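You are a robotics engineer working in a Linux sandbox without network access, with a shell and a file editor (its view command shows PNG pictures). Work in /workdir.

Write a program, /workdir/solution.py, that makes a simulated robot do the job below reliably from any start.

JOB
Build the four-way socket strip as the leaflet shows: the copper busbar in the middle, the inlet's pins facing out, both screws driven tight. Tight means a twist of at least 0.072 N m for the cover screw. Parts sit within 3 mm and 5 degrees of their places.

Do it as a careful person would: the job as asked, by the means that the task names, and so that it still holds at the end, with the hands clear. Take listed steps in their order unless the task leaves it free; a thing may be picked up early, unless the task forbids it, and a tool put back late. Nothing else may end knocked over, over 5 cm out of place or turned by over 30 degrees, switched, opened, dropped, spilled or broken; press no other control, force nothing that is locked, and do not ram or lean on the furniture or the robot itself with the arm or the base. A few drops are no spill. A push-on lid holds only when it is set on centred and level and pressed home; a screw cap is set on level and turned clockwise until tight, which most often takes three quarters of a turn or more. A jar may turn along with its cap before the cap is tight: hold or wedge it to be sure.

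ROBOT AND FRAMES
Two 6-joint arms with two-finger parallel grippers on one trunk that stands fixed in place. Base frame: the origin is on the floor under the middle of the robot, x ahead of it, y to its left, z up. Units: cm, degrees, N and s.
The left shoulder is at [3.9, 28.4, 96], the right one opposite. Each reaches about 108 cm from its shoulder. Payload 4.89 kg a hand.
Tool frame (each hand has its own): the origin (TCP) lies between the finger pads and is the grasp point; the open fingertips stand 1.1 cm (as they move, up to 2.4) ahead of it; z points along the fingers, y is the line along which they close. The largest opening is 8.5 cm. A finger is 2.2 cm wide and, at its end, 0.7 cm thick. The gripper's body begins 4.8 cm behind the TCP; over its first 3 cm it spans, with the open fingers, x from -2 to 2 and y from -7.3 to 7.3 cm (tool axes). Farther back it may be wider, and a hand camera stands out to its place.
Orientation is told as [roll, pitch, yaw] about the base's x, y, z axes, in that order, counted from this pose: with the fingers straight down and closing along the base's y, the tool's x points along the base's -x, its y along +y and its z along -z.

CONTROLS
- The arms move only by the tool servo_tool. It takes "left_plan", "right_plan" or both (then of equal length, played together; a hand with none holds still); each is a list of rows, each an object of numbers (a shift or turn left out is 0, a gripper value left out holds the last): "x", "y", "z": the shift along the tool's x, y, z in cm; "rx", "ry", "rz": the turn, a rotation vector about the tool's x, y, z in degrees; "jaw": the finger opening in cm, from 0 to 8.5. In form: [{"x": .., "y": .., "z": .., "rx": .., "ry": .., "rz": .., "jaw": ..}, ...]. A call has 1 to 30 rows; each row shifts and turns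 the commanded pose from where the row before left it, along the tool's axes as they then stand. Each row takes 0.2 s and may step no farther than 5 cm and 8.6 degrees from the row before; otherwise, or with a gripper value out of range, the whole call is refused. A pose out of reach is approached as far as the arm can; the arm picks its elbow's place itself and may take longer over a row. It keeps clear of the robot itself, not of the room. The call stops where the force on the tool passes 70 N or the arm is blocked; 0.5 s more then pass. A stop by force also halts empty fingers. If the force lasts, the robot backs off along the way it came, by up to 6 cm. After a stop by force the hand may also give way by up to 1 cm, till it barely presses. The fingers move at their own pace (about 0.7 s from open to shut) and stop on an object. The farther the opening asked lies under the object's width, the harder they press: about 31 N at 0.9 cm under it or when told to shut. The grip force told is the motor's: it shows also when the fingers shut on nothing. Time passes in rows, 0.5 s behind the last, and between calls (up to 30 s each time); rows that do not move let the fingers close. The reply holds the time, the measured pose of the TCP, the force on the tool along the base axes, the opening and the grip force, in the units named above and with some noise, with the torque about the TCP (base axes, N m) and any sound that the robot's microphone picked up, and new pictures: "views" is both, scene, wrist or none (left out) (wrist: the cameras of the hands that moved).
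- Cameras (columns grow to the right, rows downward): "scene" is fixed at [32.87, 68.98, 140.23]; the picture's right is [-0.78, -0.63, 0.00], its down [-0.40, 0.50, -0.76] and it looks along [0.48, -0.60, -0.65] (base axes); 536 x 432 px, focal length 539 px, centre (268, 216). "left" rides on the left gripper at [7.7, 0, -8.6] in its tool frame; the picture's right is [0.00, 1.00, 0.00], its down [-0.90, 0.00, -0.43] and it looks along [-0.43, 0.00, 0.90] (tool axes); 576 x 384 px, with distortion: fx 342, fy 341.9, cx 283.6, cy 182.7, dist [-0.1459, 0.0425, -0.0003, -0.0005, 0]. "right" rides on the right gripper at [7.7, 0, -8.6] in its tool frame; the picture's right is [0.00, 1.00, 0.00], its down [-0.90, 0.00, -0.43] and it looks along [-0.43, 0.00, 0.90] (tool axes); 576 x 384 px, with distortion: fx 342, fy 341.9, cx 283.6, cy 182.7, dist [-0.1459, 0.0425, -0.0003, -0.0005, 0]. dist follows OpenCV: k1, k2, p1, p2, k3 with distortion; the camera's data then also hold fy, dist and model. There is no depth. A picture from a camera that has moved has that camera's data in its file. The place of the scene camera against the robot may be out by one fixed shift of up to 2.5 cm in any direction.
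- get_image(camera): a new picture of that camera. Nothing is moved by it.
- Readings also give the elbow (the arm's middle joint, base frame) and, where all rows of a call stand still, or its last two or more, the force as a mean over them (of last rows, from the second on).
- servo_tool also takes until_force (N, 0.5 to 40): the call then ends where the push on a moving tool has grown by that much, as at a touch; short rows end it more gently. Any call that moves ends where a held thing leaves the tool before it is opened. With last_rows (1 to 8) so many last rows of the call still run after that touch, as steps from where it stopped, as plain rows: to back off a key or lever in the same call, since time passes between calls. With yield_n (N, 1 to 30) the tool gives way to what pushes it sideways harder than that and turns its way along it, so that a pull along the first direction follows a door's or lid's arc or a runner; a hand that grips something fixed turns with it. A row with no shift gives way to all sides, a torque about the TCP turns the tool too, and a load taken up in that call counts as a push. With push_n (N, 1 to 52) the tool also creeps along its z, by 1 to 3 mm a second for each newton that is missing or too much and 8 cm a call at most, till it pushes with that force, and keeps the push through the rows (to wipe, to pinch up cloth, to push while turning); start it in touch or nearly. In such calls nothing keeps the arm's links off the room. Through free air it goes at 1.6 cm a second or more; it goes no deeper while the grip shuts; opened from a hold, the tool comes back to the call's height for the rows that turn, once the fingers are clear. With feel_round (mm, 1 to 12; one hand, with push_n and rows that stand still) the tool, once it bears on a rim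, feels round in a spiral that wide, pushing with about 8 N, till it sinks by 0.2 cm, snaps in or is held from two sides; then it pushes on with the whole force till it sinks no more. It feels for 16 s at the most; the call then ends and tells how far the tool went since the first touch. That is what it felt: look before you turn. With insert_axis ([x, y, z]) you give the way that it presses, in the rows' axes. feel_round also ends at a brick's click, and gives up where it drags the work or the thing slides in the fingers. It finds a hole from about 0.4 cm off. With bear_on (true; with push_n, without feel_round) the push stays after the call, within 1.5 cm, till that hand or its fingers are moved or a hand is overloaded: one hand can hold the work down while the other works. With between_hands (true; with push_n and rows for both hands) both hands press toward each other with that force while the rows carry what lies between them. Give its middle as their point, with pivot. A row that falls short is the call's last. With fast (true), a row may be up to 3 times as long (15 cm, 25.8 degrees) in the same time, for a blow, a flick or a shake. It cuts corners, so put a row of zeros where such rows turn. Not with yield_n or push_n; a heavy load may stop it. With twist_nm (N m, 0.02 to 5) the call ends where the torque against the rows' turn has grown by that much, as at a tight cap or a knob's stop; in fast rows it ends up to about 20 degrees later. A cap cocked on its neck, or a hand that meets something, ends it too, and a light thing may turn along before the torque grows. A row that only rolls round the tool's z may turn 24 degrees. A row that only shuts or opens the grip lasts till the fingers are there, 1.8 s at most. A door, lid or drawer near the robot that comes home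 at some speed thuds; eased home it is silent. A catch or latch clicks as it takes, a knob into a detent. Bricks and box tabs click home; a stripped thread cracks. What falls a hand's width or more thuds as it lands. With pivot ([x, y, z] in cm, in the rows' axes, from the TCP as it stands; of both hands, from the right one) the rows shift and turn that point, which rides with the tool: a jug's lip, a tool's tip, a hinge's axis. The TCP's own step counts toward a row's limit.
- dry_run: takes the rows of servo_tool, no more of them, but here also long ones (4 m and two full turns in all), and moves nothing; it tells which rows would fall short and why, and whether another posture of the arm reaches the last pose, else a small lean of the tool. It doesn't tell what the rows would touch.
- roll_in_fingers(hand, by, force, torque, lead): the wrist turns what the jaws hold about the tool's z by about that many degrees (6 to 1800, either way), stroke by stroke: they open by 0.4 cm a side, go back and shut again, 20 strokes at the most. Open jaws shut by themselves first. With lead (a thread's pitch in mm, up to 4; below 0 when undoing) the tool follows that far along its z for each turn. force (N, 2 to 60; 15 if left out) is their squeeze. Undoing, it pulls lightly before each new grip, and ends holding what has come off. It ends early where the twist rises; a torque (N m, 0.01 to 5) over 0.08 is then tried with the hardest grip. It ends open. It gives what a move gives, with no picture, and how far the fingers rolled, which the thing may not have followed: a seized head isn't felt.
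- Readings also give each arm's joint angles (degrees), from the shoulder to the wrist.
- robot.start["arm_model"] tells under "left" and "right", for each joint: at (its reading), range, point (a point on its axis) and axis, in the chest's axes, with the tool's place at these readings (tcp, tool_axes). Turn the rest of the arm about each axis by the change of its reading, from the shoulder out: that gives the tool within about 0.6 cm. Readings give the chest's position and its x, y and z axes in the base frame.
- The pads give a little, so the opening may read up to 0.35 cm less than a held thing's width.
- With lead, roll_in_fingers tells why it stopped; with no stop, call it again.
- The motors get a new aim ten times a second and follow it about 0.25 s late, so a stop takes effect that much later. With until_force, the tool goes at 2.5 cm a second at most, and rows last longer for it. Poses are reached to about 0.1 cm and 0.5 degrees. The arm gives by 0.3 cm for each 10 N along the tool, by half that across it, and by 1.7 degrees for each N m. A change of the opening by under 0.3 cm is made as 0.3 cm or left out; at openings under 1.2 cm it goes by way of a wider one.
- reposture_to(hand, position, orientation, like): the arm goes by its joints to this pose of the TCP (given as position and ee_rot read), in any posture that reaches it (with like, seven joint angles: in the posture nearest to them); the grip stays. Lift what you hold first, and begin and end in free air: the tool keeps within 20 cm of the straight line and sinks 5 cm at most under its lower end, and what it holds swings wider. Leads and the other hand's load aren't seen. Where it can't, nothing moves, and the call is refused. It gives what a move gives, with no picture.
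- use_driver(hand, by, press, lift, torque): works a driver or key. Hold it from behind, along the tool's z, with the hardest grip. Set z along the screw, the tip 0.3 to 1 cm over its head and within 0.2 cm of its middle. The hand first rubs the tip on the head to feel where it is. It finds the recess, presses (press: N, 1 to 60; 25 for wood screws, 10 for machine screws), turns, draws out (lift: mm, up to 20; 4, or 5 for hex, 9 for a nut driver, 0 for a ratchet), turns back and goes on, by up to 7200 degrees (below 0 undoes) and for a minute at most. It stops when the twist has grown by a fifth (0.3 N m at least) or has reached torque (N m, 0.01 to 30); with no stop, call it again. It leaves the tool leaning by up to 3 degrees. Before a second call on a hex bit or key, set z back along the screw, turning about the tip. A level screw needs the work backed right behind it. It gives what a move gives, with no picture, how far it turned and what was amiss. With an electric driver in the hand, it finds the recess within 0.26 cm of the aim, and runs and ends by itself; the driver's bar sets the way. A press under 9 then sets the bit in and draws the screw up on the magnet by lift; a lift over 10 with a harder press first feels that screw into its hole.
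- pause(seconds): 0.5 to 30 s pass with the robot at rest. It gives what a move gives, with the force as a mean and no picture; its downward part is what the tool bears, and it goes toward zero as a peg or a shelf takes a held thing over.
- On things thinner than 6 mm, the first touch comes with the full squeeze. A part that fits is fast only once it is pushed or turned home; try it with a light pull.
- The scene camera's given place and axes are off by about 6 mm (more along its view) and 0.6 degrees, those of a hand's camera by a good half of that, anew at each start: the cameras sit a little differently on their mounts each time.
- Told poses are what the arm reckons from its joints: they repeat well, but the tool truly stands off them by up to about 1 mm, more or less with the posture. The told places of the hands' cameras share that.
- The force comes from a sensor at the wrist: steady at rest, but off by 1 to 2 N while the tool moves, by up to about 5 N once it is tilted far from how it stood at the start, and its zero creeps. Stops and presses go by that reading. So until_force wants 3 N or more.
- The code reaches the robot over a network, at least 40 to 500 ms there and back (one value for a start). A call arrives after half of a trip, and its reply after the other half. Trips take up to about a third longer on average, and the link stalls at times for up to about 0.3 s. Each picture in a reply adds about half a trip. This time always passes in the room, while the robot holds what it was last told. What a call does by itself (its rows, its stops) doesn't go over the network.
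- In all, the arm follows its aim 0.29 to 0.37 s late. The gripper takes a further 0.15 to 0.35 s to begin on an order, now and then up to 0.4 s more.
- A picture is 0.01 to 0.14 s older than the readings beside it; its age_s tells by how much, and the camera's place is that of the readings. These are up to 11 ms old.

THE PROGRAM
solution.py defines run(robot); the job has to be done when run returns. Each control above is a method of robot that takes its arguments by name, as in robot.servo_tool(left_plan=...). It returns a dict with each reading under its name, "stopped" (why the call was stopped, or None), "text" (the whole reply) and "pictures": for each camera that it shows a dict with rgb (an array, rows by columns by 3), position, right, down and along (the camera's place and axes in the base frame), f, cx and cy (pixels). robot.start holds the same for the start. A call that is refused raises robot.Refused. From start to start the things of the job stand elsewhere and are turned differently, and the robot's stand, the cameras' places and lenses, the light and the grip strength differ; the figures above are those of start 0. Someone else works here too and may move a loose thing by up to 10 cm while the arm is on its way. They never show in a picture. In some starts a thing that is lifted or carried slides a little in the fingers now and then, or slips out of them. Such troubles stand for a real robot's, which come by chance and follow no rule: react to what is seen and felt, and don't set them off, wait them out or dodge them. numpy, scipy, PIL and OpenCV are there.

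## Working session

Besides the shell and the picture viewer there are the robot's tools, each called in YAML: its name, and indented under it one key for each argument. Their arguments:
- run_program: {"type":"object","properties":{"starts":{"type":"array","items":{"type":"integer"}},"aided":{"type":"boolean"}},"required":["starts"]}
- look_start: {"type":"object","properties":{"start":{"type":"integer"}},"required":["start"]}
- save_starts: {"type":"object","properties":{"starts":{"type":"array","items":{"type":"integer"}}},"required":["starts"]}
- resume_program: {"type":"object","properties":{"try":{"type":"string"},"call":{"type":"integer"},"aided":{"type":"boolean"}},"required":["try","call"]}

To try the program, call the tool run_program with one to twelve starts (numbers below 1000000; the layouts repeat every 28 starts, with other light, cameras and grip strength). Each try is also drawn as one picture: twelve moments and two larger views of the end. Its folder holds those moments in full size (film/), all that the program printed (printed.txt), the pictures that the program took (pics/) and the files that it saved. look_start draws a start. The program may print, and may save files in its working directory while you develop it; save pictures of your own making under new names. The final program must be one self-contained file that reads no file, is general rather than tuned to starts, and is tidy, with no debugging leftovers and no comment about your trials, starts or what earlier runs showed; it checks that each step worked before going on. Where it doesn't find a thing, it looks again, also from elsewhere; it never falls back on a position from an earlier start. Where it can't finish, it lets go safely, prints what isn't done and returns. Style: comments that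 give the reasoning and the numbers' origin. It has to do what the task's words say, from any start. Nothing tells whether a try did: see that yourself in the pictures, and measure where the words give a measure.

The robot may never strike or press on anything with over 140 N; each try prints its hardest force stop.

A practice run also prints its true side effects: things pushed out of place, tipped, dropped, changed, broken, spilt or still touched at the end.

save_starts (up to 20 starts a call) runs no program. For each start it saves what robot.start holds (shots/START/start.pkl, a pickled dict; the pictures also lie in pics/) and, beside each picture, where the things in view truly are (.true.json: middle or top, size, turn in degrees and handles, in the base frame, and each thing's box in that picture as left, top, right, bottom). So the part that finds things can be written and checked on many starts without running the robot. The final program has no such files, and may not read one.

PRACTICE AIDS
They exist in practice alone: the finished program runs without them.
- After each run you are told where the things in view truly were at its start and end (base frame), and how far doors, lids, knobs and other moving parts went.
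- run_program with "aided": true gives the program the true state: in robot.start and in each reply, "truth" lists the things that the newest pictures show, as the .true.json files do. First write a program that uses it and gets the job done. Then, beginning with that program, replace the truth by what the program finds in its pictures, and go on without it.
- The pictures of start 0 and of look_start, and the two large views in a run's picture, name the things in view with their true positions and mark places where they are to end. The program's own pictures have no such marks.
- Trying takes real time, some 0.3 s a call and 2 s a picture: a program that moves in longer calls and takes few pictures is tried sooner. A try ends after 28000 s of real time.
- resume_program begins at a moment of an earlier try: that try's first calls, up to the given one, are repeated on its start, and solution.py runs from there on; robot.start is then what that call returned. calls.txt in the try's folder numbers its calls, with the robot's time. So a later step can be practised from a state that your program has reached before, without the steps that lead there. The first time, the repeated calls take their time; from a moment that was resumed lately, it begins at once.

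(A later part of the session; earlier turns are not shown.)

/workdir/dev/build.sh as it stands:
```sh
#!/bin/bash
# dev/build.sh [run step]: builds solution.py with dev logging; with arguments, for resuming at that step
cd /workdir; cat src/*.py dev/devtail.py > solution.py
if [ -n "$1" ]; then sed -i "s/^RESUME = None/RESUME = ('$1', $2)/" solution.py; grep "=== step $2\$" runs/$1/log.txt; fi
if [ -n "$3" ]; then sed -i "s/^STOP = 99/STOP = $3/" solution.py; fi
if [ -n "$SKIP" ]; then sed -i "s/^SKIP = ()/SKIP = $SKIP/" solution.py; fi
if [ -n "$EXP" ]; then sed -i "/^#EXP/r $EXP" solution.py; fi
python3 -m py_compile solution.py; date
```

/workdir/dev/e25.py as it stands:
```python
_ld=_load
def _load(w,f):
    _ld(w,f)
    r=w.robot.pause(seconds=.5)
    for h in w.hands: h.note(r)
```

```bash
cd /workdir && cat runs/070_start201/log.txt | cut -c1-150 | head -12; python3 - <<'P'
L=[l.split() for l in open('runs/067_start208/calls.txt')]
print(' '.join(f"{L[i][0]}:{float(L[i][1])-float(L[i-1][1]):.1f}" for i in range(555,663)))
P
cat runs/067_start208/printed.txt; ls runs/067_start208; cat src/70_grasps.py
```

```text
1633s c2 p0 === step 20
1649s c8 p3 confirm base 0.42 [0.13 0.26 0.00 | 0.0 -0.0 0.4] 0.29 0.42
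1649s c8 p3 cover gap 0.73 [-0.11 0.03 0.25 | 2.9 0.3 0.1] [0.18, 0.01, 0.31, 0.48]
1662s c11 p4 confirm base 0.94 [-0.01 -0.12 0.00 | 0.0 -0.0 0.0] 0.94 0.94
1671s c15 p4 gripped cover 5.93 5.90 [-0.03 -0.06 0.01 | -0.2 0.0 0.3]
1680s c18 p4 rubbed [70.80 -13.77 77.43 | 155.9 89.5 0.0] [1.8, -3.5, 3.3]
1685s c19 p4 rubbed [70.79 -13.70 77.30 | 155.6 90.0 -0.5] [4.5, -1.9, 2.3]
1705s c27 p7 confirm base 0.58 [-0.25 0.17 0.00 | 0.0 -0.0 0.6] 0.54 0.58
1705s c27 p7 cover gap 0.77 [-0.09 0.07 0.18 | 0.7 0.2 -0.0] [0.2, 0.1, 0.17, 0.27]
1705s c27 p7 === step 21
1705s c27 p7 plan screwdriver right tool[-0.0, 0.0, 13.38] open 4.2 goal[85.6, -47.9, 93.2] yt[130.0, 0.0]
1711s c29 p8 confirm screwdriver's block 0.50 [0.01 0.05 0.00 | 0.0 0.0 -0.5] 0.49 0.50
556:2.5 557:2.0 558:2.4 559:2.1 560:2.4 561:2.0 562:4.8 563:3.9 564:1.4 565:1.2 566:2.9 567:4.3 568:0.9 569:4.2 570:0.8 571:4.8 572:0.9 573:3.7 574:4.4 575:0.8 576:4.2 577:0.9 578:4.8 579:1.1 580:4.9 581:4.3 582:0.9 583:4.2 584:0.8 585:4.9 586:0.8 587:4.8 588:4.3 589:0.9 590:4.2 591:0.8 592:4.9 593:0.8 594:4.8 595:4.3 596:0.9 597:4.2 598:0.8 599:4.8 600:0.9 601:4.3 602:0.8 603:1.4 604:2.2 605:1.9 606:1.7 607:2.0 608:2.7 609:2.3 610:3.3 611:1.7 612:2.6 613:6.8 614:0.9 615:0.8 616:1.4 617:2.2 618:3.8 619:1.4 620:2.1 621:5.2 622:0.8 623:1.2 624:2.3 625:0.8 626:1.9 627:2.6 628:2.0 629:2.4 630:2.1 631:2.3 632:2.1 633:2.4 634:2.1 635:4.6 636:3.9 637:1.4 638:1.3 639:2.6 640:2.1 641:0.9 642:4.8 643:0.8 644:4.8 645:0.9 646:3.5 647:0.9 648:1.4 649:2.3 650:2.0 651:2.1 652:3.0 653:6.8 654:0.9 655:0.8 656:2.3 657:3.9 658:2.2 659:2.1 660:2.0 661:1.1 662:65.5 663:53.4
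Setback in fitting the insert: the insert is not in the jaws as it should be
Setback in fitting the rocker: the rocker has shifted in the fingers
Setback in setting a screw in: no hand can take the screw where it lies
Setback in setting a screw in: no hand can take the screw where it lies
Setback in setting a screw in: no hand can take the screw where it lies
Setback in setting a screw in: no hand can take the screw where it lies
A screw is tight: it resists 0.13 N m after 6.3 turns.
A screw is tight: it resists 0.13 N m after 6.3 turns.
The strip is built, and the screwdriver is back in its block.
calls.txt
film.png
printed.txt
solution.py
state19.pkl


# ---------------------------------------------------------------------------------------------
# Choosing a grasp
# ---------------------------------------------------------------------------------------------

UPRIGHT = (0, -10, 10, -20, 20)  # tilts at which the camera still judges a seat well
ANY_TILT = (0, -15, 15, -25, 25, -35, 35, -42, 42, -47, 47, 55)
RELEASE = 0.55  # by which the jaws open to let go; a change under 0.3 is not made truly
SKEWS = (-15, 15, -30, 30, -45, 45, -60, 60)
DEPTHS = (0.45, 0.52, 0.7, 0.85, 1.0, 1.3, 1.7, 2.2, 2.8, 3.5)  # of the fingertips under a handle's top
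PAD = np.array([(x, 0, -back) for x in np.arange(-1.05, 1.1, 0.1) for back in np.arange(0.05, 3.7, 0.1)])


class Grasp(NamedTuple):
    hand: Hand
    tool: np.ndarray  # in the thing's frame as it lies
    held: np.ndarray  # the thing in the tool's frame, once the jaws have squared it
    width: float
    opening: float  # on the way in
    goal: np.ndarray


@functools.cache
def pad_places(half_length, deepest, tilt, depths):
    """Ways to lay a pad on a face that it may go down by `deepest`.

    Each is (merit, place of the pad's tip along the face and in height over its top). The merit
    grows with the area touched, up to the 4 square cm beyond which the grip is no firmer.
    """
    pad, places = apply(tool_pose((0, 0, 0), 0, tilt), PAD)[:, ::2], []
    for depth in sorted({min(depth, deepest) for depth in depths}):
        height = 1.1 * abs(math.sin(math.radians(tilt))) - depth
        on = pad[pad[:, 1] + height < 0, 0]
        # A screw's head is so short that an upright pad covers it even when it is well off centre.
        play = 0.9 if half_length < 0.3 and abs(tilt) < 10 else half_length
        for share in (0, -0.35, 0.35, -0.7, 0.7) if len(on) else ():
            along = share * play - on.mean()
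            area = 0.01 * np.sum(np.abs(on + along) < half_length)
            if area > min(0.3, 0.25 * half_length * deepest):
                places.append((0.5 * math.log(min(area, 4)) - 0.6 * abs(share), along, height))
    return places


def holds(thing, tilts, skews):
    """Ways to grip a thing as it lies, best first: (merit, tool pose, width, normal of the gripped faces)."""
    T, found = thing.pose, []
    underside = apply(T, thing.kind.hull)[:, 2].min()
    most_level = min(abs((T @ frame)[2, 1]) for frame, _ in thing.kind.handles)
    for rank, (frame, size) in enumerate(thing.kind.handles):
        frame = T @ frame
        if abs(frame[2, 1]) > min(most_level + 0.15, 0.5):
            continue
        centre, yaw = frame[:3, 3], yaw_and_tilt(frame)[0]
        half_length, half_height = (np.abs(axis @ frame[:3, :3]) @ size / 2 for axis in (flat(0, 0, 0, yaw)[:3, 0], UP))
        low = centre[2] + half_height - underside < 0.9  # a screw is taken with the fingertips on the mat
        foot, top = ((underside + 0.02, centre[2] + 0.1) if low
                     else (max(centre[2] - half_height, underside + 0.25), centre[2] + half_height))
        off_balance = length((centre - thing.middle)[:2]) + 0.1 * (rank > 0) + 10 * abs(frame[2, 1])
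        for tilt, flip, skew in itertools.product(tilts, (0, 180), skews):
            lean = tool_pose((0, 0, 0), yaw + flip + skew, tilt)
            missed = sum(length(rotvec(inverse(lean) @ tool)) < 12 for tool in thing.missed_with)
            # Jaws that come askew meet the thing while they are wider open, and so stand higher.
            first_met = min(8.5, (size[1] + 2.2 * math.sin(math.radians(abs(skew)))) / math.cos(math.radians(skew)))
            depths = DEPTHS[-1:] if low else [d for d in DEPTHS if d > 0.44 + tip_reach(size[1]) - tip_reach(first_met)]
            for merit, along, height in pad_places(round(half_length, 2), round(top - foot, 2), tilt, tuple(depths)):
                tip = tool_pose((along, 0, top + height), 0, tilt) @ pose((0, 0, -tip_reach(size[1])))
                found.append((merit - 0.12 * off_balance - (tilt / 50) ** 2 - abs(skew) / 30 - missed,
                              flat(*centre[:2], 0, yaw + flip + skew) @ tip, size[1],
                              frame[:3, 1] * (-1 if flip else 1)))
    return sorted(found, key=lambda hold: -hold[0])


def plan_grasp(bench, hands, thing, goals, tilts=ANY_TILT, skews=(0,), tightest=0.3, tilt_cost=0.0,
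               allows=lambda hand, there, goal: True):
    """The best grasp with which a hand can take the thing and leave it at one of the goals.

    With a skew the jaws come at the thing askew and square it as they shut, which lets a leaning
    hand reach farther. `tightest` is the least room that the fingers need at the goal, and
    `allows` may ask more of the tool's pose there.
    """
    with_it, without_it = bench.obstacles(), bench.obstacles(thing)
    best, best_merit = None, -np.inf

    def room(obstacles, hand, T, opening, least):
        """A bonus of up to 0.5 for the room around the hand; minus infinity if it has none."""
        grades = (0.75, 0.12, 0.5), (0.3, 0.12, 0.35), (0.1, 0.12, 0.25), (0, 0, 0)
        return next((bonus for margin, gap, bonus in grades
                     if margin >= least and obstacles.admit(hand, T, opening, margin, gap)), -np.inf)

    for merit, tool, width, normal in holds(thing, tilts, skews):
        if merit + 1.1 < best_merit:
            break
        able = [hand for hand in hands if hand.reaches(tool)]
        if not able or not without_it.admit(able[0], tool, width, 0.1, 0.12):
            continue
        squaring = turn_between(normal, tool[:3, 1])
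        held = inverse(tool) @ turned(thing.pose, squaring, apply(tool, tip_reach(width) * UP))
        slacks = (2.5, 4, 6) if length(squaring) > 10 else (2, 1.4, 0.9)
        for hand in able:
            openings = [width + slack for slack in slacks if width + slack < 8.6]
            bonus, opening = max((room(with_it, hand, tool, opening, 0.3), opening) for opening in openings)
            for goal in goals:
                there = goal @ inverse(held)
                total = merit + bonus - tilt_cost * abs(yaw_and_tilt(there)[1]) + 0.1 * hand.is_out
                if total + 0.5 > best_merit and hand.can_work_at(there) and allows(hand, there, goal):
                    total += room(without_it, hand, there, width + RELEASE, tightest)
                    total -= 0.0005 * abs(hand.posture(tool)[1] - hand.posture(there)[1])
                    if total > best_merit:
                        best, best_merit = Grasp(hand, inverse(thing.pose) @ tool, held, width, opening, goal), total
    return best
```

```bash
cd /workdir && echo "=== step 19" > runs/067_start208/log.txt; EXP=dev/e25.py dev/build.sh 067_start208 19 21
```

```text
=== step 19
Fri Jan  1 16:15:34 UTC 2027
```

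resume_program:
  try: "067_start208"
  call: 572

```text
start 208: the program ran to its end; ended at 1642 s after 68 calls; force stops 0; side effects: none; picture: runs/071_start208/film.png
truly, at the start (base frame, cm): strip base middle [75.8, -7.0, 75.7], turned -90.0 degrees; brass busbar middle [62.0, 25.9, 75.2], turned -106.0 degrees; copper busbar middle [93.1, 32.1, 74.8], turned -92.0 degrees; brass busbar middle [65.5, 24.9, 75.2], turned -106.0 degrees; socket insert middle [61.6, 10.8, 75.1], turned -29.0 degrees; safety shutter middle [68.9, -14.8, 74.5], turned 170.0 degrees; socket insert middle [81.0, 18.0, 75.1], turned -24.0 degrees; safety shutter middle [79.8, -33.5, 74.5], turned 176.0 degrees; socket insert middle [66.2, 0.2, 75.1], turned 128.0 degrees; safety shutter middle [80.4, -43.1, 74.5], turned 45.0 degrees; socket insert middle [90.9, 13.7, 75.1], turned -161.0 degrees; safety shutter middle [74.3, -32.7, 74.5], turned -85.0 degrees; power inlet middle [81.7, -27.4, 75.2], turned 45.0 degrees; overload cutout middle [71.7, -51.2, 75.8], turned 89.0 degrees; surge block middle [69.9, -30.1, 75.1], turned 104.0 degrees; rocker unit middle [60.5, -10.2, 75.9], turned 114.0 degrees
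truly, at the end (base frame, cm): strip base middle [74.1, -7.0, 75.7], turned -90.0 degrees; brass busbar middle [75.5, -11.8, 75.2], turned -90.0 degrees; copper busbar middle [74.2, -11.8, 75.2], turned -90.0 degrees; brass busbar middle [72.8, -11.8, 75.2], turned -90.0 degrees; socket insert middle [74.2, -18.4, 75.5], turned -90.0 degrees; safety shutter middle [74.2, -9.5, 76.9], turned 90.0 degrees; socket insert middle [74.2, -5.2, 75.5], turned -90.0 degrees; safety shutter middle [74.2, -13.9, 76.9], turned -90.0 degrees; socket insert middle [74.2, -14.0, 75.5], turned 90.0 degrees; socket insert middle [74.2, -9.6, 75.5], turned -90.0 degrees; power inlet middle [74.2, 8.0, 75.6], turned -89.0 degrees; rocker unit middle [74.1, 2.2, 76.3], turned 90.0 degrees; pilot lens middle [72.4, -0.8, 76.2], turned -101.0 degrees; strip cover middle [74.2, -7.0, 76.2], turned -90.0 degrees; cover screw middle [74.2, -21.7, 77.4], turned -47.0 degrees; cover screw middle [74.1, -0.8, 77.4], turned -78.0 degrees
The strip is built, and the screwdriver is back in its block.
end 1642.3 69 11
```

```bash
cd /workdir; cut -c1-170 runs/071_start208/log.txt
```

```text
1477s c2 p0 === step 19
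1477s c2 p0 plan screw None
1477s c2 p0 move base right tool[0.0, 0.0, 2.32] open 7.4 goal[74.0, -7.0, 76.3] yt[-90.0, 0.0] True
1484s c4 p1 confirm base 0.97 [0.03 -0.15 -0.00 | 0.0 0.0 -0.4] 0.97 0.96
1493s c8 p1 gripped base 5.89 5.40 [0.04 -0.06 -0.02 | -0.2 0.2 -0.1]
1498s c11 p1 plan screw None
1498s c11 p1 move screw right tool[-2.0, 0.0, 2.36] open 2.9 goal[65.0, -3.0, 76.4] yt[180.0, -0.0] False
1510s c14 p2 confirm screw 0.59 [0.02 -0.01 0.17 | -4.4 -0.0 0.4] 0.53 0.59
1519s c18 p2 gripped screw 0.90 0.85 [0.00 -0.03 0.02 | 0.0 -0.0 -0.1]
1530s c22 p2 set down 0.02
1534s c24 p2 plan screw right tool[-1.76, 0.0, 3.56] open 2.9 goal[74.5, -23.5, 80.5] yt[108.0, -29.0]
1537s c26 p3 confirm screw 0.59 [-0.00 -0.03 -0.01 | -3.2 0.0 0.3] 0.59 0.58
1546s c30 p3 gripped screw 0.90 0.85 [0.07 0.16 0.08 | 0.0 -0.7 -0.0]
1555s c33 p4 held screw 0.76 [0.00 -0.03 -0.00 | -0.0 0.0 1.2]
1555s c33 p4 confirm base 0.80 [-0.09 0.08 0.00 | 0.0 -0.0 -0.0] 0.80 0.80
1559s c36 p5 held screw 0.73 [0.00 0.02 0.01 | -0.0 0.0 -1.4]
1559s c36 p5 confirm base 0.70 [-0.02 0.05 0.00 | 0.0 0.0 -0.1] 0.70 0.70
1565s c39 p5 settled [0.01 -0.01 0.03 | 0.3 0.2 -0.0]
1569s c40 p5 touch gap 0.62 [-0.32 0.01 -0.54 | 0.2 0.2 -0.0] [-2.3, -1.1, 2.6]
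1573s c42 p5 peck [1.4, 0.0] [0.11, -0.02, 0.93]
1578s c44 p5 peck [-1.4, -0.0] [-0.13, -0.05, 0.64]
1582s c46 p5 peck [0.7, 1.21] [0.06, 0.18, 0.97]
1587s c48 p5 peck [0.7, -1.21] [0.13, -0.16, 0.94]
1594s c50 p5 peck [-0.7, -1.21] [-0.08, -0.14, -0.2]
1598s c51 p5 swung 0.71 0.15 [-3.5, 1.4, 7.8]
1599s c52 p5 on thread 0.15 [-1.5, -0.1, 2.6]
1618s c60 p8 confirm base 0.73 [0.19 0.11 0.00 | -0.0 -0.0 -0.1] 0.73 0.73
1618s c60 p8 head [0.12, -0.0, 0.52] 0.74
1618s c60 p8 === step 20
1633s c66 p11 confirm base 0.78 [-0.01 -0.05 0.00 | -0.0 0.0 0.1] 0.78 0.78
1633s c66 p11 cover gap 0.83 [0.01 -0.01 0.06 | -0.1 0.1 0.0] [0.09, 0.05, 0.04, 0.08]
```

```bash
cd /workdir; nproc
cat dev/plan1.py; cat dev/k12.py; diff tmp/src_ctx13b/60_bench.py src/60_bench.py
```

```text
2
exec(open('/workdir/dev/off.py').read())
class Rb: start=_st; Refused=KeyError
def world(s):
    w=Assembly(Rb); w.note=lambda *a:None
    for n,T in pickle.load(open(f'/workdir/tmp/found{s}.pkl','rb')): next(t for t in w.bench.all(KN[n]) if t.lost).put(T)
    r=np.load(f'/workdir/tmp/room{s}.npz'); w.bench.on_mat,w.bench.clutter=r['on_mat'],r['clutter']
    w.line=[]; w.driving_hand=w.hands[1]; dr=w.driver; dr.put(dr.pose,w.block); w.travel=lambda *a:None
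    def drive(screw,seat):
        hand=w.driving_hand
        if dr.holder is not hand: w.fetch(dr, lambda: plan_grasp(w.bench, [hand], dr, DRIVER.alike(raised(dr.pose, 5)), (0,)),[hand])
    w.drive=drive
    def take(thing,g,lift=True):
        if thing.first_taken_at is None: thing.first_taken_at=thing.pose
        T=thing.pose@g.tool; w.g=g; w.desc=f'{g.hand.name[0]}{yaw_and_tilt(T)[1]:.0f}'
        sk=length(rotvec(inverse(T@g.held)@thing.pose))
        if abs(sk)>3: w.desc+=f's{sk:.0f}'
        w.last=g.hand; g.hand.pose=T; thing.put(T@g.held,g.hand); return True
    def set_down(thing,goal): d=length(goal[:2,3]-thing.pose[:2,3]); thing.put(goal); w.line.append(f'({thing.kind.name[:2]}{thing.kind.name[-1]}:{w.desc}>{d:.0f})')
    def push_in(part,seat):
        part.put(seat.pose); T=inverse(w.g.held); tip=apply(T,[0,0,tip_reach(w.g.width)])
        if part.kind in (COVER,SCREW) or VERB: w.line.append(f'{part.kind.name[:3]}:{w.desc}'+(f'@{tip[2]:.1f}' if VERB else ''))
    def let_go(thing,goal): w.desc+='S'; set_down(thing,goal)
    w.let_go=let_go
    for h in w.hands: h.go=lambda *a,**k:None
    def attempt(step): step()
    w.take,w.set_down,w.push_in,w.survey,w.attempt=take,set_down,push_in,lambda:None,attempt
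    w.look_for=w.free_hands=w.check_parts=lambda *a:None; w.inspect=lambda p,s:p.put(s.pose,s.holder)
    return w
VERB=len(sys.argv)<4
if __name__=='__main__':
  for s in map(int,sys.argv[1:]):
    w=world(s); t=time.time()
    try: w.work()
    except Setback as e: w.line.append('!!'+str(e))
    print(s,f'{time.time()-t:.0f}s',' '.join(w.line),flush=True)
exec(open('/workdir/dev/off.py').read())
class Rb: start=_st; Refused=KeyError
rs=[r.split('/')[-2] for r in sorted(glob.glob('/workdir/runs/05[0-9]*/v020.pkl'))]; seen={}
for r in rs:
    if glob.glob(f'/workdir/runs/{r}/state*') and 'calibrated left' in open(f'/workdir/runs/{r}/log.txt').read(): seen[r.split('start')[1]]=r
for r in list(seen.values())[int(sys.argv[1])::2]:
    t0=time.time(); s=int(r.split('start')[1])
    if glob.glob(f'/workdir/runs/{r}/state*'): vs=run_views(r,range(1,21))
    else:
        vs=[rv(r,n) for n in range(1,21)]; M={v.hand.name:v.hand.mount for v in [rv(r,n) for n in range(21,29)]}
        for v in vs: v.hand.mount=M[v.hand.name]
    b=Bench(); b.map_room(vs[:8]); b.take_stock(vs)
    ref=pickle.load(open(f'/workdir/tmp/found{s%28}.pkl','rb'))
    off=[(t.kind.name,round(d,1),round(t.quality,2)) for t in b.things for d in [min(length(T[:2,3]-t.pose[:2,3]) for n,T in ref if n==t.kind.name)] if d>.45]
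    w=min(b.things,key=lambda t:t.quality)
    print(r,f'{time.time()-t0:.0f}s',[t.kind.name for t in b.lost],off,'weakest',w.kind.name,round(w.quality,2),'driver',[round(t.quality,2) for t in b.things if t.kind is DRIVER],flush=True)
65a66,67
>     if len(pair) == 1 and length(apply(T, kind.middle) - other.middle) < 0.6:  # thin things hardly overlap even so
>         return True
```

```bash
cd /workdir; export OMP_NUM_THREADS=1 OPENBLAS_NUM_THREADS=1; sed -i 's/def attempt(step): step()/def attempt(name,step): step()/; s/w.look_for=w.free_hands=w.check_parts=lambda/w.close_cover=w.look_for=w.free_hands=w.check_parts=lambda/' dev/plan1.py
(timeout 550 python3 dev/plan1.py $(seq 0 2 27) > tmp/p0.txt 2>&1 &  timeout 550 python3 dev/plan1.py $(seq 1 2 27) > tmp/p1.txt 2>&1; wait); cat tmp/p0.txt tmp/p1.txt | grep -v "^The strip" | sort -n | cut -c1-220
```

```text
0 33s (shr:r35s30>42) (bae:l-0S>13) cov:l-0 (scw:r-15>42) scr:l55 (scw:l-25>35) scr:l55
1 23s (int:l0>21) cov:r-0 (scw:r-0>28) scr:l55 (scw:r-15s15>34) scr:r55
2 70s (cor:l-35s15>29) cov:r-20 (scw:r-0>26) scr:r55 (scw:r0>17) scr:r55
3 16s cov:r-0 (scw:r-0>27) scr:r55 (scw:r-0>36) scr:r55
4 17s cov:r-0 (scw:r0>27) scr:r55 scr:r55
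5 15s cov:r0 (scw:r-0>30) scr:r55 (scw:r-15>43) scr:r55
6 23s cov:r-20 (scw:r-15>35) scr:r55 (scw:r-35s30>31) scr:r55 (sck:r-35S>10) (sck:r25S>8)
7 21s cov:r0 (scw:r0>24) scr:r55 (scw:r0>31) scr:r55
8 15s cov:l-20 (scw:l-35s30>31) scr:r55 (scw:r47>23) scr:r55
9 15s cov:r0 scr:r55 (scw:r0s15>15) scr:r55
10 22s cov:r-0 (scw:r-25>17) scr:l55 scr:r55 (sck:r-35S>12) (sck:r25S>10)
11 23s (shr:r-35>45) cov:r0 scr:r55 (scw:r0>5) scr:r55 (sck:r-35S>10) (sck:r25S>8)
12 24s cov:r0 (scw:r0>28) scr:l55 (scw:r0>14) scr:r55
13 25s (suk:l-35>21) cov:r-0 (scw:r-0>30) scr:l55 (scw:r-25>18) scr:l55
14 19s cov:l20 (scw:l-0s45>14) scr:r55 (scw:r15>14) scr:r55
15 25s cov:r0 (scw:r-15>22) scr:r55 (scw:r35>38) scr:r55
16 34s cov:r-10 scr:r55 (scw:r15>19) scr:r55 (sck:r25S>10) (sck:r25S>10)
17 45s (cor:l-47s30>47) (int:l-15>28) cov:r0 (scw:r-42s15>44) scr:r55 scr:r55
18 11s cov:r0 scr:r55 (scw:r-0>8) scr:r55
19 22s cov:r-0 (scw:r0>28) scr:l55 (scw:r0>16) scr:r55 (sck:r25S>10) (sck:r25S>8)
20 32s (int:l-35>32) (shr:r0>27) (bae:l0S>17) (cor:r-35>11) cov:l0 (scw:r-35s45>38) scr:l55 (scw:r35>42) scr:l55 (sck:r-35S>7) (sck:r25S>5)
21 17s cov:r-0 (scw:r0>33) scr:l55 (scw:r-15>27) scr:r55
22 17s cov:r-0 scr:r55 (scw:r-0>14) scr:l55
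23 16s cov:r-0 (scw:r-0>26) scr:r55 (scw:r0>19) scr:r55 (sck:r-35S>19) (sck:r25S>19)
24 17s cov:r-0 (scw:l-15>29) scr:r55 scr:l55
25 17s cov:r-0 (scw:r-0>29) scr:r55 (scw:r0s30>34) scr:r55
26 20s (shr:r42s30>41) (bae:r0S>7) cov:r10 scr:r55 (scw:r15>33) scr:l55
27 20s cov:r10 (scw:r-0>32) scr:r55 (scw:r-0>26) scr:l55 (sck:r-35S>11) (sck:r25S>9)
```

```bash
cd /workdir && dev/final.sh && cp solution.py tmp/final_v2.py && rm -rf tmp/src_ctx14 && cp -r src tmp/src_ctx14 && cat src/10_geometry.py src/20_shapes.py | grep -v '# DEV$'
```

```text
2120 lines; longest 120 ; over 120: []
once: ['run']
unused in cover_gaps {'quality'}
['self.note(robot.start)', 'return self.note(getattr(self.robot, control)(**arguments))']
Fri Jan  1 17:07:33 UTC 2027
"""Builds the four-way socket strip in the leaflet's order, and drives both of its screws tight.

The parts have under a millimetre of play, which is less than the arms and the cameras are true to.
So each thing has a model that is fitted to the hand cameras' pictures, a held part is measured in
the same picture as its seat, and the last millimetres are found by touch. Every step is checked by
eye or by force; after a setback the hands are freed, what is missing is sought, and it starts anew.
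"""

import contextlib
import functools
import itertools
import math
from typing import NamedTuple

import cv2
import numpy as np
from scipy import ndimage
from scipy.spatial import ConvexHull, KDTree
from scipy.spatial.transform import Rotation

# ---------------------------------------------------------------------------------------------
# Poses: 4 x 4 matrices, lengths in cm, angles in degrees
# ---------------------------------------------------------------------------------------------

AXES = X, Y, UP = np.eye(3)
FINGERS_DOWN = np.diag([-1.0, 1.0, -1.0, 1.0])  # the tool's axes at roll = pitch = yaw = 0


def pose(shift=(0, 0, 0), turn=(0, 0, 0)):
    """The pose with this origin and this rotation vector."""
    T = np.eye(4)
    T[:3, :3] = cv2.Rodrigues(np.radians(np.array(turn, float)))[0]
    T[:3, 3] = shift
    return T


def flat(x, y, z, yaw=0.0):
    return pose((x, y, z), (0, 0, yaw))


def framed(x, y, z, origin):
    """The pose with these axes, made exactly square."""
    T = pose(origin)
    left, _, right = np.linalg.svd(np.c_[x, y, z])
    T[:3, :3] = left @ right
    return T


def inverse(T):
    undone = np.eye(4)
    undone[:3, :3] = T[:3, :3].T
    undone[:3, 3] = -T[:3, :3].T @ T[:3, 3]
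    return undone


def apply(T, points):
    return np.asarray(points, float) @ T[:3, :3].T + T[:3, 3]


def shifted(T, by):
    """T moved along the axes of the frame that it is given in."""
    return pose(by) @ T


def raised(T, by):
    return shifted(T, by * UP)


def turned(T, turn, about):
    """T turned by a rotation vector about a point, both in the frame that it is given in."""
    return pose(about, turn) @ pose(-np.asarray(about)) @ T


def on_the_way(start, goal, count):
    """That many poses on the straight way after `start`, up to `goal`."""
    turn, shift = rotvec(inverse(start) @ goal), goal[:3, 3] - start[:3, 3]
    return [shifted(start @ pose(turn=turn * k / count), shift * k / count) for k in range(1, count + 1)]


def rotvec(T):
    return Rotation.from_matrix(T[:3, :3]).as_rotvec(degrees=True)


def yaw_of(T):
    return math.degrees(math.atan2(T[1, 0], T[0, 0]))


def wrap(angle, period=360.0):
    return (angle + period / 2) % period - period / 2


def length(v):
    return np.linalg.norm(v, axis=-1)


def unit(v):
    v = np.asarray(v, float)
    return v / np.maximum(length(v), 1e-9)[..., None]


def angle_between(a, b):
    return math.degrees(math.acos(np.clip(unit(a) @ unit(b), -1, 1)))


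def turn_between(a, b):
    """The shortest rotation vector that takes direction a to direction b."""
    axis = np.cross(a, b)
    return angle_between(a, b) * (unit(axis) if length(axis) > 1e-6 else X)


# ---------------------------------------------------------------------------------------------
# Colours
# ---------------------------------------------------------------------------------------------

# A colour is told relative to the bench's green mat around it, which cancels the light and the
# camera's cast: (log red/green, log blue/green, log brightness). Each paint is a line through
# this space, measured from faces in shadow to faces in glare, and a tolerance of its hue.
PAINTS = {
    "mat": (0.07, [(0, 0, -0.7), (0, 0, 0.1), (0.04, 0.02, 0.3)]),
    "black": (0.09, [(0, 0, -1.0), (-0.05, -0.02, -1.5), (0.07, 0.05, -1.9), (0.1, 0.05, -1.1), (0.35, 0.16, -0.9),
                     (0.35, 0.16, -0.1)]),
    "grey": (0.06, [(0.25, 0.15, -0.7), (0.31, 0.2, -0.2), (0.32, 0.18, 0.6)]),
    "white": (0.07, [(0.22, 0.12, -0.1), (0.33, 0.16, 0.6), (0.33, 0.14, 1.2)]),
    "steel": (0.07, [(0.2, 0.09, -0.5), (0.25, 0.12, 0.2), (0.33, 0.15, 0.8)]),
    "cream": (0.06, [(0.3, -0.05, -0.3), (0.35, -0.03, 0.2), (0.44, 0.01, 0.65), (0.41, 0.03, 1.0)]),
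    "brass": (0.11, [(0.85, -1.15, -1.1), (0.75, -0.75, -0.7), (0.35, -0.65, -0.6), (0.55, -0.45, 0.2),
                     (0.4, -0.27, 0.8), (0.48, -0.58, 1.1), (0.58, -0.68, 0.2)]),
    "copper": (0.10, [(1.2, -0.6, -1.1), (0.68, -0.43, -0.9), (0.95, -0.3, -0.1), (0.72, -0.15, 0.3),
                      (0.55, -0.12, 0.9), (0.84, -0.32, 0.8), (0.9, -0.32, 0.2)]),
    "wood": (0.10, [(0.6, -0.5, -1.5), (0.95, -0.3, -0.7), (0.75, -0.14, -0.2), (0.62, -0.04, 0.05),
                    (0.6, -0.12, -0.5), (0.65, -0.2, -1.0)]),
    "red": (0.15, [(1.9, 0, -1.4), (1.4, -0.04, -0.8), (1.8, 0.05, -0.2), (1.3, 0.11, 0.25), (1.0, 0.1, 0.45)]),
    "orange": (0.12, [(1.0, -1.4, -0.6), (0.91, -1.15, 0.15), (0.85, -0.7, 0.45), (0.75, -0.42, 0.65)]),
    "yellow": (0.15, [(0.62, -1.4, -0.9), (0.6, -1.4, 0.2), (0.55, -0.7, 0.55)]),
    "blue": (0.14, [(-0.45, 0.62, -1.1), (-0.45, 0.65, -0.5), (-0.2, 0.62, 0.15), (0, 0.52, 0.5)]),
    "green": (0.12, [(-0.95, -0.53, -1.1), (-0.85, -0.52, -0.55), (-0.5, -0.38, -0.05), (-0.3, -0.25, 0.2)]),
}
PAINT_NUMBER = {name: number for number, name in enumerate(PAINTS)}
# Less blue than this is hardly any, and then only tells of the camera's black level.
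COLOUR_LOW, COLOUR_STEP, COLOUR_CELLS = np.array([-1.3, -1.4, -2.0]), np.array([0.04, 0.04, 0.1]), (88, 60, 34)


def paint_table():
    """How well each cell of the colour space goes with each paint, from 0 to 1."""
    cells = COLOUR_LOW + COLOUR_STEP * np.indices(COLOUR_CELLS).reshape(3, -1).T
    table = []
    for hue_tolerance, line in PAINTS.values():
        scale = 1 / np.array([hue_tolerance, hue_tolerance, 0.15])
        nearest = np.inf
        for a, b in zip(line * scale, line[1:] * scale):
            along = np.clip((cells * scale - a) @ (b - a) / length(b - a) ** 2, 0, 1)
            nearest = np.minimum(nearest, length(cells * scale - a - along[:, None] * (b - a)))
        table.append(1 / (1 + (nearest / 1.6) ** 4))
    return np.array(table, np.float32)


PAINT_TABLE = paint_table()


# ---------------------------------------------------------------------------------------------
# Shapes, built of upright prisms
# ---------------------------------------------------------------------------------------------


def oblong(sx, sy, x=0.0, y=0.0):
    return np.array([[-sx, -sy], [sx, -sy], [sx, sy], [-sx, sy]]) / 2 + (x, y)


def disc(diameter, x=0.0, y=0.0, corners=20):
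    angle = (np.arange(corners) + 0.5) * 2 * np.pi / corners
    return diameter / 2 * np.c_[np.cos(angle), np.sin(angle)] + (x, y)


def sides(outline):
    """Start, end and outward normal of each side of an anticlockwise outline."""
    ends = np.roll(outline, -1, axis=0)
    along = unit(ends - outline)
    return list(zip(outline, ends, np.c_[along[:, 1], -along[:, 0], np.zeros(len(along))]))


class Solid:
    """A body of prisms, each (outline, height of foot, height of top, ...)."""

    def __init__(self, prisms):
        self.planes, self.corners = [], []
        for outline, foot, top, *_ in prisms:
            normals = np.array([normal for _, _, normal in sides(outline)])
            self.planes.append((np.vstack([normals, UP, -UP]),
                                np.r_[(normals[:, :2] * outline).sum(1), top, -foot]))
            self.corners.append(np.array([[*corner, z] for z in (foot, top) for corner in outline]))
        self.hull = np.vstack(self.corners)
        self.middle = (self.hull.min(0) + self.hull.max(0)) / 2
        self.radius = length(self.hull - self.middle).max()

    def contains(self, points):
        return np.any([(points @ normals.T < offsets).all(1) for normals, offsets in self.planes], axis=0)

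    def hides(self, points, eye):
        """Which lines of sight from `points` to `eye` pass through the body."""
        hidden = np.zeros(len(points), bool)
        sight = unit(eye - points)
        near = np.flatnonzero(length(np.cross(self.middle - points, sight)) < self.radius)
        for normals, offsets in self.planes if len(near) else ():
            gap = offsets - 0.02 - points[near] @ normals.T
            rate = (eye - points[near]) @ normals.T + 1e-12
            enter = np.where(rate < 0, gap / rate, 0).max(1)
            leave = np.where(rate > 0, gap / rate, 1).min(1)
            hidden[near] |= np.maximum(enter, 0) < np.minimum(leave, 1)
        return hidden


class Shape(Solid):
    """A painted body with points along its edges. A hole is (outline, height of its rim)."""

    SPACING = 0.1
    ROUNDING = 0.07  # radius of the moulded edges

    def __init__(self, prisms, holes=()):
        super().__init__(prisms)
        self.prisms, self.holes, edges = prisms, holes, []
        for outline, foot, top, paint in prisms:
            walls = sides(outline)
            for k, (a, b, out) in enumerate(walls):
                edges += self._edge([*a, top], [*b, top], out, UP, paint)
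                edges += self._edge([*a, foot], [*b, foot], out, -UP, paint)
                edges += self._edge([*a, foot], [*a, top], out, walls[k - 1][2], paint, smooth=len(walls) > 8)
        for outline, rim in holes:
            for a, b, out in sides(outline):
                edges += self._edge([*a, rim], [*b, rim], UP, UP, prisms[0][3], brighter=out)
        edges = np.array(edges)
        points, _, face1, face2, brighter = np.split(edges[:, :15], 5, axis=1)
        # Where two prisms join, an edge of one is no edge of the whole; nor is the rim of a filled hole.
        edges = edges[~self.contains(points + 0.02 * face1 - 0.01 * face2 - 0.1 * brighter)
                      & ~self.contains(points + 0.02 * face2 - 0.01 * face1)]
        self.points, self.tangents, self.face1, self.face2, self.brighter = np.split(edges[:, :15], 5, axis=1)
        self.smooth, self.paint = edges[:, 15] > 0, edges[:, 16].astype(int)
        self.rank = np.arange(len(edges)) * 0.618034 % 1  # thins the points out evenly from afar

    def _edge(self, a, b, face1, face2, paint, smooth=False, brighter=(0, 0, 0)):
        a, b = np.array(a, float), np.array(b, float)
        count = max(1, round(length(b - a) / self.SPACING))
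        rest = np.r_[unit(b - a), face1, face2, brighter, smooth, PAINT_NUMBER[paint]]
        return [np.r_[a + (k + 0.5) / count * (b - a), rest] for k in range(count)]

    def facing(self, eye, share):
        """That share of the edge points which face `eye`, and which of them lie on an outline."""
        sight = eye - self.points
        front1, front2 = (sight * self.face1).sum(1) > 0, (sight * self.face2).sum(1) > 0
        outline = front1 != front2
        index = np.flatnonzero(np.where(self.smooth, outline, front1 | front2) & (self.rank < share))
        index = index[~self.hides(self.points[index], eye)]
        return index, outline[index]
```

```bash
cd /workdir && cat src/60_bench.py | grep -v '# DEV$'
```

```text
# ---------------------------------------------------------------------------------------------
# The bench and what is known to be on it
# ---------------------------------------------------------------------------------------------

BENCH_TOP = 74.0
ROOM = np.array([[40.0, 130.0], [-90.0, 90.0]])  # the part of the floor plan that is mapped
WORK_AREA = np.array([[50.0, 116.0], [-75.0, 65.0]])  # all that the arms reach of the bench, and a little more
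CELL = 0.1
STRAYING = 10  # how far someone else may move a thing
STOCK = ([BASE, COVER, RACK, DRIVER_BLOCK, SCREW_BLOCK, DRIVER, COPPER, BRASS, BRASS] + 4 * [INSERT] + 4 * [SHUTTER]
         + [ROCKER, INLET, CUTOUT, SURGE_BLOCK, LENS, SCREW, SCREW])
LOADED = (BASE, DRIVER_BLOCK)  # things stand loose in these, so they are rather slid than lifted


class Thing:
    """A thing whose pose follows its holder: a hand, another thing or None. It is lost until seen."""

    def __init__(self, kind):
        self.kind, self.holder, self.local, self.lost = kind, None, np.eye(4), True
        self.first_taken_at = None
        self.missed_with = []  # tool poses at which it escaped the jaws

    def put(self, T, holder=None):
        self.holder, self.local, self.lost = holder, inverse(holder.pose) @ T if holder else T, False

    def lose(self):
        self.put(self.pose)
        self.lost = True

    @property
    def pose(self):
        return self.holder.pose @ self.local if self.holder else self.local

    @property
    def middle(self):
        return apply(self.pose, self.kind.middle)

    @property
    def root(self):
        """The thing at the bottom of the stack that this one is part of."""
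        return self.holder.root if isinstance(self.holder, Thing) else self

    def rides_on(self, holder):
        return self.holder is holder or isinstance(self.holder, Thing) and self.holder.rides_on(holder)


def cells_of(points):
    """Index of the map's cells under these points."""
    return tuple(np.clip(np.round((points[..., k] - low) / CELL).astype(int), 0, round((high - low) / CELL) - 1)
                 for k, (low, high) in enumerate(ROOM))


def round_kernel(radius, cell=CELL):
    size = 2 * round(radius / cell) + 1
    return cv2.getStructuringElement(cv2.MORPH_ELLIPSE, (size, size))


def clash(kind, T, other):
    """Would a thing of that kind at T take up the same room as the other one? Pockets don't count."""
    def inside(a, at_a, b, at_b):
        core = 0.8 * a.points[::5] + 0.2 * a.middle
        return b.contains(apply(inverse(at_b) @ at_a, np.vstack([core, 0.5 * (core + a.middle)]))).mean() > 0.15
    pair = {kind, other.kind}
    if len(pair) == 1 and length(apply(T, kind.middle) - other.middle) < 0.6:  # thin things hardly overlap even so
        return True
    if T[2, 3] > BENCH_TOP + 0.2 and (pair & {BASE, RACK, DRIVER_BLOCK, COVER} or pair == {INSERT, SHUTTER}):
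        return False
    return inside(kind, T, other.kind, other.pose) or inside(other.kind, other.pose, kind, T)


class Obstacles:
    """The height of everything on the bench, widened by margins."""

    UNDER_LINK = np.c_[np.vstack([disc(12), disc(6, corners=10), (0, 0)]), np.full(31, -6)]  # the arm is 12 cm thick

    def __init__(self, heights):
        self.heights, self.widened = heights, {}

    def clear_of(self, points, margin, gap):
        if margin not in self.widened:
            self.widened[margin] = cv2.dilate(self.heights, round_kernel(margin))
        return (points[:, 2] > self.widened[margin][cells_of(points)] + gap).all()

    def admit(self, hand, T, opening, margin, gap):
        """Is there room for the hand at T, and for its arm?"""
        return (self.clear_of(apply(T, hand_points(round(opening, 1))), margin, gap)
                and self.clear_of((hand.links(T)[:, None] + self.UNDER_LINK).reshape(-1, 3), 0.75, 1))


class Bench:
    def __init__(self):
        self.stock = [Thing(kind) for kind in STOCK]
        self.on_mat = np.ones(np.round(np.ptp(ROOM, axis=1) / CELL).astype(int), bool)
        self.clutter = np.full(self.on_mat.shape, BENCH_TOP - 0.2, np.float32)  # fingertips may graze the mat

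    @property
    def things(self):
        return [thing for thing in self.stock if not thing.root.lost]

    @property
    def lost(self):
        return [thing for thing in self.stock if thing.lost]

    def all(self, kind):
        return [thing for thing in self.stock if thing.kind is kind]

    def carried_by(self, holder):
        """The things that move with a hand or a thing, the thing itself included."""
        return [thing for thing in self.stock if thing is holder or thing.rides_on(holder)]

    def others(self, *but):
        """Kind and pose of the things, but for these and what they carry."""
        left_out = [thing for holder in but for thing in self.carried_by(holder)]
        return [(thing.kind, thing.pose) for thing in self.things if thing not in left_out]

    def shape_of(self, thing):
        """A thing's shape together with what stands in it."""
        parts = [(part.kind, inverse(thing.pose) @ part.pose) for part in self.stock
                 if part.rides_on(thing) and part.kind is not SCREW]
        return assembled(thing.kind, tuple((kind, *np.round([*T[:3, 3], yaw_of(T)], 2)) for kind, T in parts))

    def floor(self, points):
        """The bench's height at these points, and NaN beside it."""
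        return np.where(self.on_mat[cells_of(points)], BENCH_TOP, np.nan)

    def map_room(self, views):
        """Maps how far the mat goes, and what stands on it besides the known things (leaflet, bins)."""
        cell = 0.5
        grid = grid_over(ROOM, cell)
        signs = paint_signs(views, np.dstack([grid, np.full(grid.shape[:2], BENCH_TOP)]), [PAINT_NUMBER["mat"]], ())
        mat = cv2.morphologyEx(np.uint8(np.fmax.reduce(signs) > 0.5), cv2.MORPH_OPEN, round_kernel(1, cell))
        outline = cv2.fillConvexPoly(np.zeros_like(mat), cv2.convexHull(cv2.findNonZero(mat)), 1)
        known = cv2.dilate(self.heights(bare=True), round_kernel(1.5))[cells_of(grid)] > BENCH_TOP
        unknown = np.uint8((mat == 0) & ~known & (np.cumsum(outline, axis=0) > 0))
        unknown = cv2.morphologyEx(unknown, cv2.MORPH_OPEN, round_kernel(3, cell))
        # Only a thing's foot shows where it stands. It is taken to rise from there as steeply as
        # the leaflet does, the tallest of them.
        rise = np.zeros(mat.shape, np.float32)
        for row in range(1, len(rise)):
            rise[row] = unknown[row] * np.minimum(rise[row - 1] + 3 * cell, 28)
        inner = cv2.erode(outline, round_kernel(1, cell), borderValue=0)
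        size = self.on_mat.shape[::-1]
        self.on_mat = cv2.resize(inner, size, interpolation=cv2.INTER_NEAREST) > 0
        self.clutter = BENCH_TOP - 0.2 + cv2.resize(rise, size, interpolation=cv2.INTER_NEAREST)

    def heights(self, but=(), bare=False):
        """The map of the known things; unless `bare`, also of the clutter and of where lost things may be."""
        heights = np.zeros_like(self.clutter)
        prisms = [apply(T, corners) for kind, T in self.others(*but) for corners in kind.corners]
        for thing in () if bare else self.lost:
            around = (apply(thing.pose, thing.kind.hull)[:, None, :2] + disc(2 * STRAYING)).reshape(-1, 2)
            prisms.append(np.c_[around, np.full(len(around), BENCH_TOP + 4.5)])
        for corners in sorted(prisms, key=lambda corners: corners[:, 2].max()):
            outline = np.round((corners[:, :2] - ROOM[:, 0])[:, ::-1] * 16 / CELL).astype(np.int32)
            cv2.fillConvexPoly(heights, cv2.convexHull(outline), float(corners[:, 2].max()), shift=4)
        return heights if bare else np.maximum(heights, self.clutter)

    def obstacles(self, *but):
        return Obstacles(self.heights(but))

    def room_around(self, *but):
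        """For each cell, the distance to the nearest thing or to the mat's edge."""
        free = np.uint8(self.on_mat & (self.heights(but) <= BENCH_TOP))
        return cv2.distanceTransform(free, cv2.DIST_L2, 5) * CELL

    def free_places(self, thing, rest, yaws, cost, enough=3.5):
        """For each yaw the most open place for a thing, allowing for `cost` of its outline's points.

        Gives (merit, pose), best first. Room counts up to `enough`; upright fingers can use 3.5 cm.
        """
        grid, room = grid_over(WORK_AREA, 1.0), self.room_around(thing)
        half = np.ptp(apply(rest, thing.kind.hull), axis=0)[:2] / 2
        footprint = np.array([*itertools.product(*(np.linspace(-h, h, 2 + int(h)) for h in half))])
        places = []
        for yaw in yaws:
            points = grid[:, :, None] + footprint @ flat(0, 0, 0, yaw)[:2, :2].T
            free = room[cells_of(points)].min(2)
            merit = np.where(free > 1.1, np.minimum(free, enough) - cost(points), -np.inf)
            merit -= 0.02 * length(grid - thing.middle[:2])
            if thing.kind in LOADED:
                start = apply(thing.pose, np.c_[footprint, np.zeros(len(footprint))])[:, :2]
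                way = [room[cells_of(start + share * (points - start))].min(2) for share in np.arange(0.2, 1, 0.2)]
                merit -= 4 * (np.min(way, axis=0) < 1)
            best = np.unravel_index(np.argmax(merit), merit.shape)
            if np.isfinite(merit[best]):
                places.append((merit[best], flat(*grid[best], BENCH_TOP, yaw) @ rest))
        return sorted(places, key=lambda place: -place[0])

    def review(self, views):
        """Gives up as lost what these views should show plainly but don't."""
        for thing in [thing for thing in self.things if not thing.holder]:
            shape = self.shape_of(thing)
            others = self.others(thing) + [(lost.kind, lost.pose) for lost in self.lost]  # those may be lying on it
            near = [view for view in views
                    if length(view.camera[:3, 3] - thing.middle) < 35 and view.shows(thing.middle[None], others)[0]]
            if len(near) > 1 and fit(shape, thing.pose, near, ON_BENCH, others, 0.5)[1] < 0.15:
                thing.lose()

    def take_stock(self, views, area=WORK_AREA, least=0.27, fallen=False):
        """Seeks the lost things in these views; `fallen` ones also tipped over or on top of others.

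        Large things come first, so that they are no longer mistaken for small ones.
        """
        for kind in dict.fromkeys(thing.kind for thing in self.lost):
            self._accept(kind, self._in_holder(kind, views), 0.2 if kind is DRIVER else 0.45)
            lost = [thing for thing in self.all(kind) if thing.lost]
            if lost:
                shape, others = self.shape_of(lost[0]), self.others()
                fits = search(shape, kind.rests[:None if fallen else 1], views, area, self.floor, others, len(lost) + 5)
                if fallen:  # a freer fit is always a little better, hence the handicap
                    best = [T for _, T in sorted(fits, key=lambda found: -found[0])[:3]]
                    fits += [(quality - 0.08, T) for quality, T in self._on_others(shape, lost, best, views, area)]
                # The leaflet has long white edges and grey drawings, so more is asked of the cover and the base.
                white = PAINT_NUMBER["white"] in shape.paints
                self._accept(kind, fits, 0.6 if white else 0.45 if kind is BASE else least)

    def _on_others(self, shape, lost, guesses, views, area):
        """Fits in any pose: on or against other things, where the lost things were last, and near the guesses."""
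        others, tops = self.others(), cv2.dilate(self.heights(bare=True), round_kernel(0.4))
        tops = np.where(cv2.dilate(tops, round_kernel(1.5)) > 0, np.maximum(tops, BENCH_TOP), np.nan)
        fits = search(shape, lost[0].kind.rests, views, area, lambda at: tops[cells_of(at)], others, 3, ANY_POSE)

        def refit(guess, doubt):
            T, quality = fit(shape, guess, views, ANY_POSE, others, doubt)
            return quality * judge(shape, T, views, others), T

        fits += [refit(guess, doubt) for guess in [thing.pose for thing in lost] + guesses for doubt in (0, 0.7)]
        # What leans on another thing is higher than it was guessed to be, and may take two fits to get there.
        best = sorted(fits, key=lambda found: -found[0])[:3]
        return fits + [refit(raised(T, by), doubt) for _, T in best for by, doubt in ((0, 0), (0.5, 0.4))]

    def is_supported(self, kind, T):
        """Would it neither float nor be sunk in the bench at T?"""
        points, tops = apply(T, kind.points), cv2.dilate(self.heights(bare=True), round_kernel(0.4))
        gaps = points[:, 2] - np.maximum(tops[cells_of(points)], BENCH_TOP)
        return points[:, 2].min() > BENCH_TOP - 0.3 and gaps.min() < 0.4

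    def _accept(self, kind, fits, least):
        """Gives the lost things of that kind the best of these places at which they can be."""
        # Where the jaws have shut on nothing before, it is likely a look-alike.
        misses = np.array([tool[:2, 3] for thing in self.all(kind) for tool in thing.missed_with]).reshape(-1, 2)
        fits = [(quality - min(0.08 * np.sum(length(misses - T[:2, 3]) < 4), 0.24), T) for quality, T in fits]
        for quality, T in sorted(fits, key=lambda found: -found[0]):
            thing = next((thing for thing in self.all(kind) if thing.lost), None)
            if (thing and quality > least and self.is_supported(kind, T)
                    and not any(clash(kind, T, other) for other in self.things)):
                thing.put(T, self.all(DRIVER_BLOCK)[0] if kind is DRIVER and T[2, 2] > 0.9 else None)

    def _in_holder(self, kind, views):
        """Fits of the screwdriver in its block, or of a busbar in the rack."""
        def tried(shape, T):
            return max((fit(shape, T, views, ON_BENCH, self.others(), doubt)[::-1] for doubt in (0, 0.6)),
                       key=lambda found: found[0])

        fits = []
        for holder in self.things:
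            if kind is DRIVER and holder.kind is DRIVER_BLOCK:
                fits += [tried(DRIVER, holder.pose @ flat(0, 0, BLOCK_FLOOR, yaw)) for yaw in (0, 20, 40)]
            if kind in (COPPER, BRASS) and holder.kind is RACK:
                for groove in (holder.pose @ pose((0, y, POCKET_FLOOR)) for y in RACK_GROOVES):
                    metals = {metal: tried(metal, groove) for metal in (COPPER, BRASS)}
                    fits += [metals[kind]] * (metals[kind] is max(metals.values(), key=lambda found: found[0]))
        return fits
```

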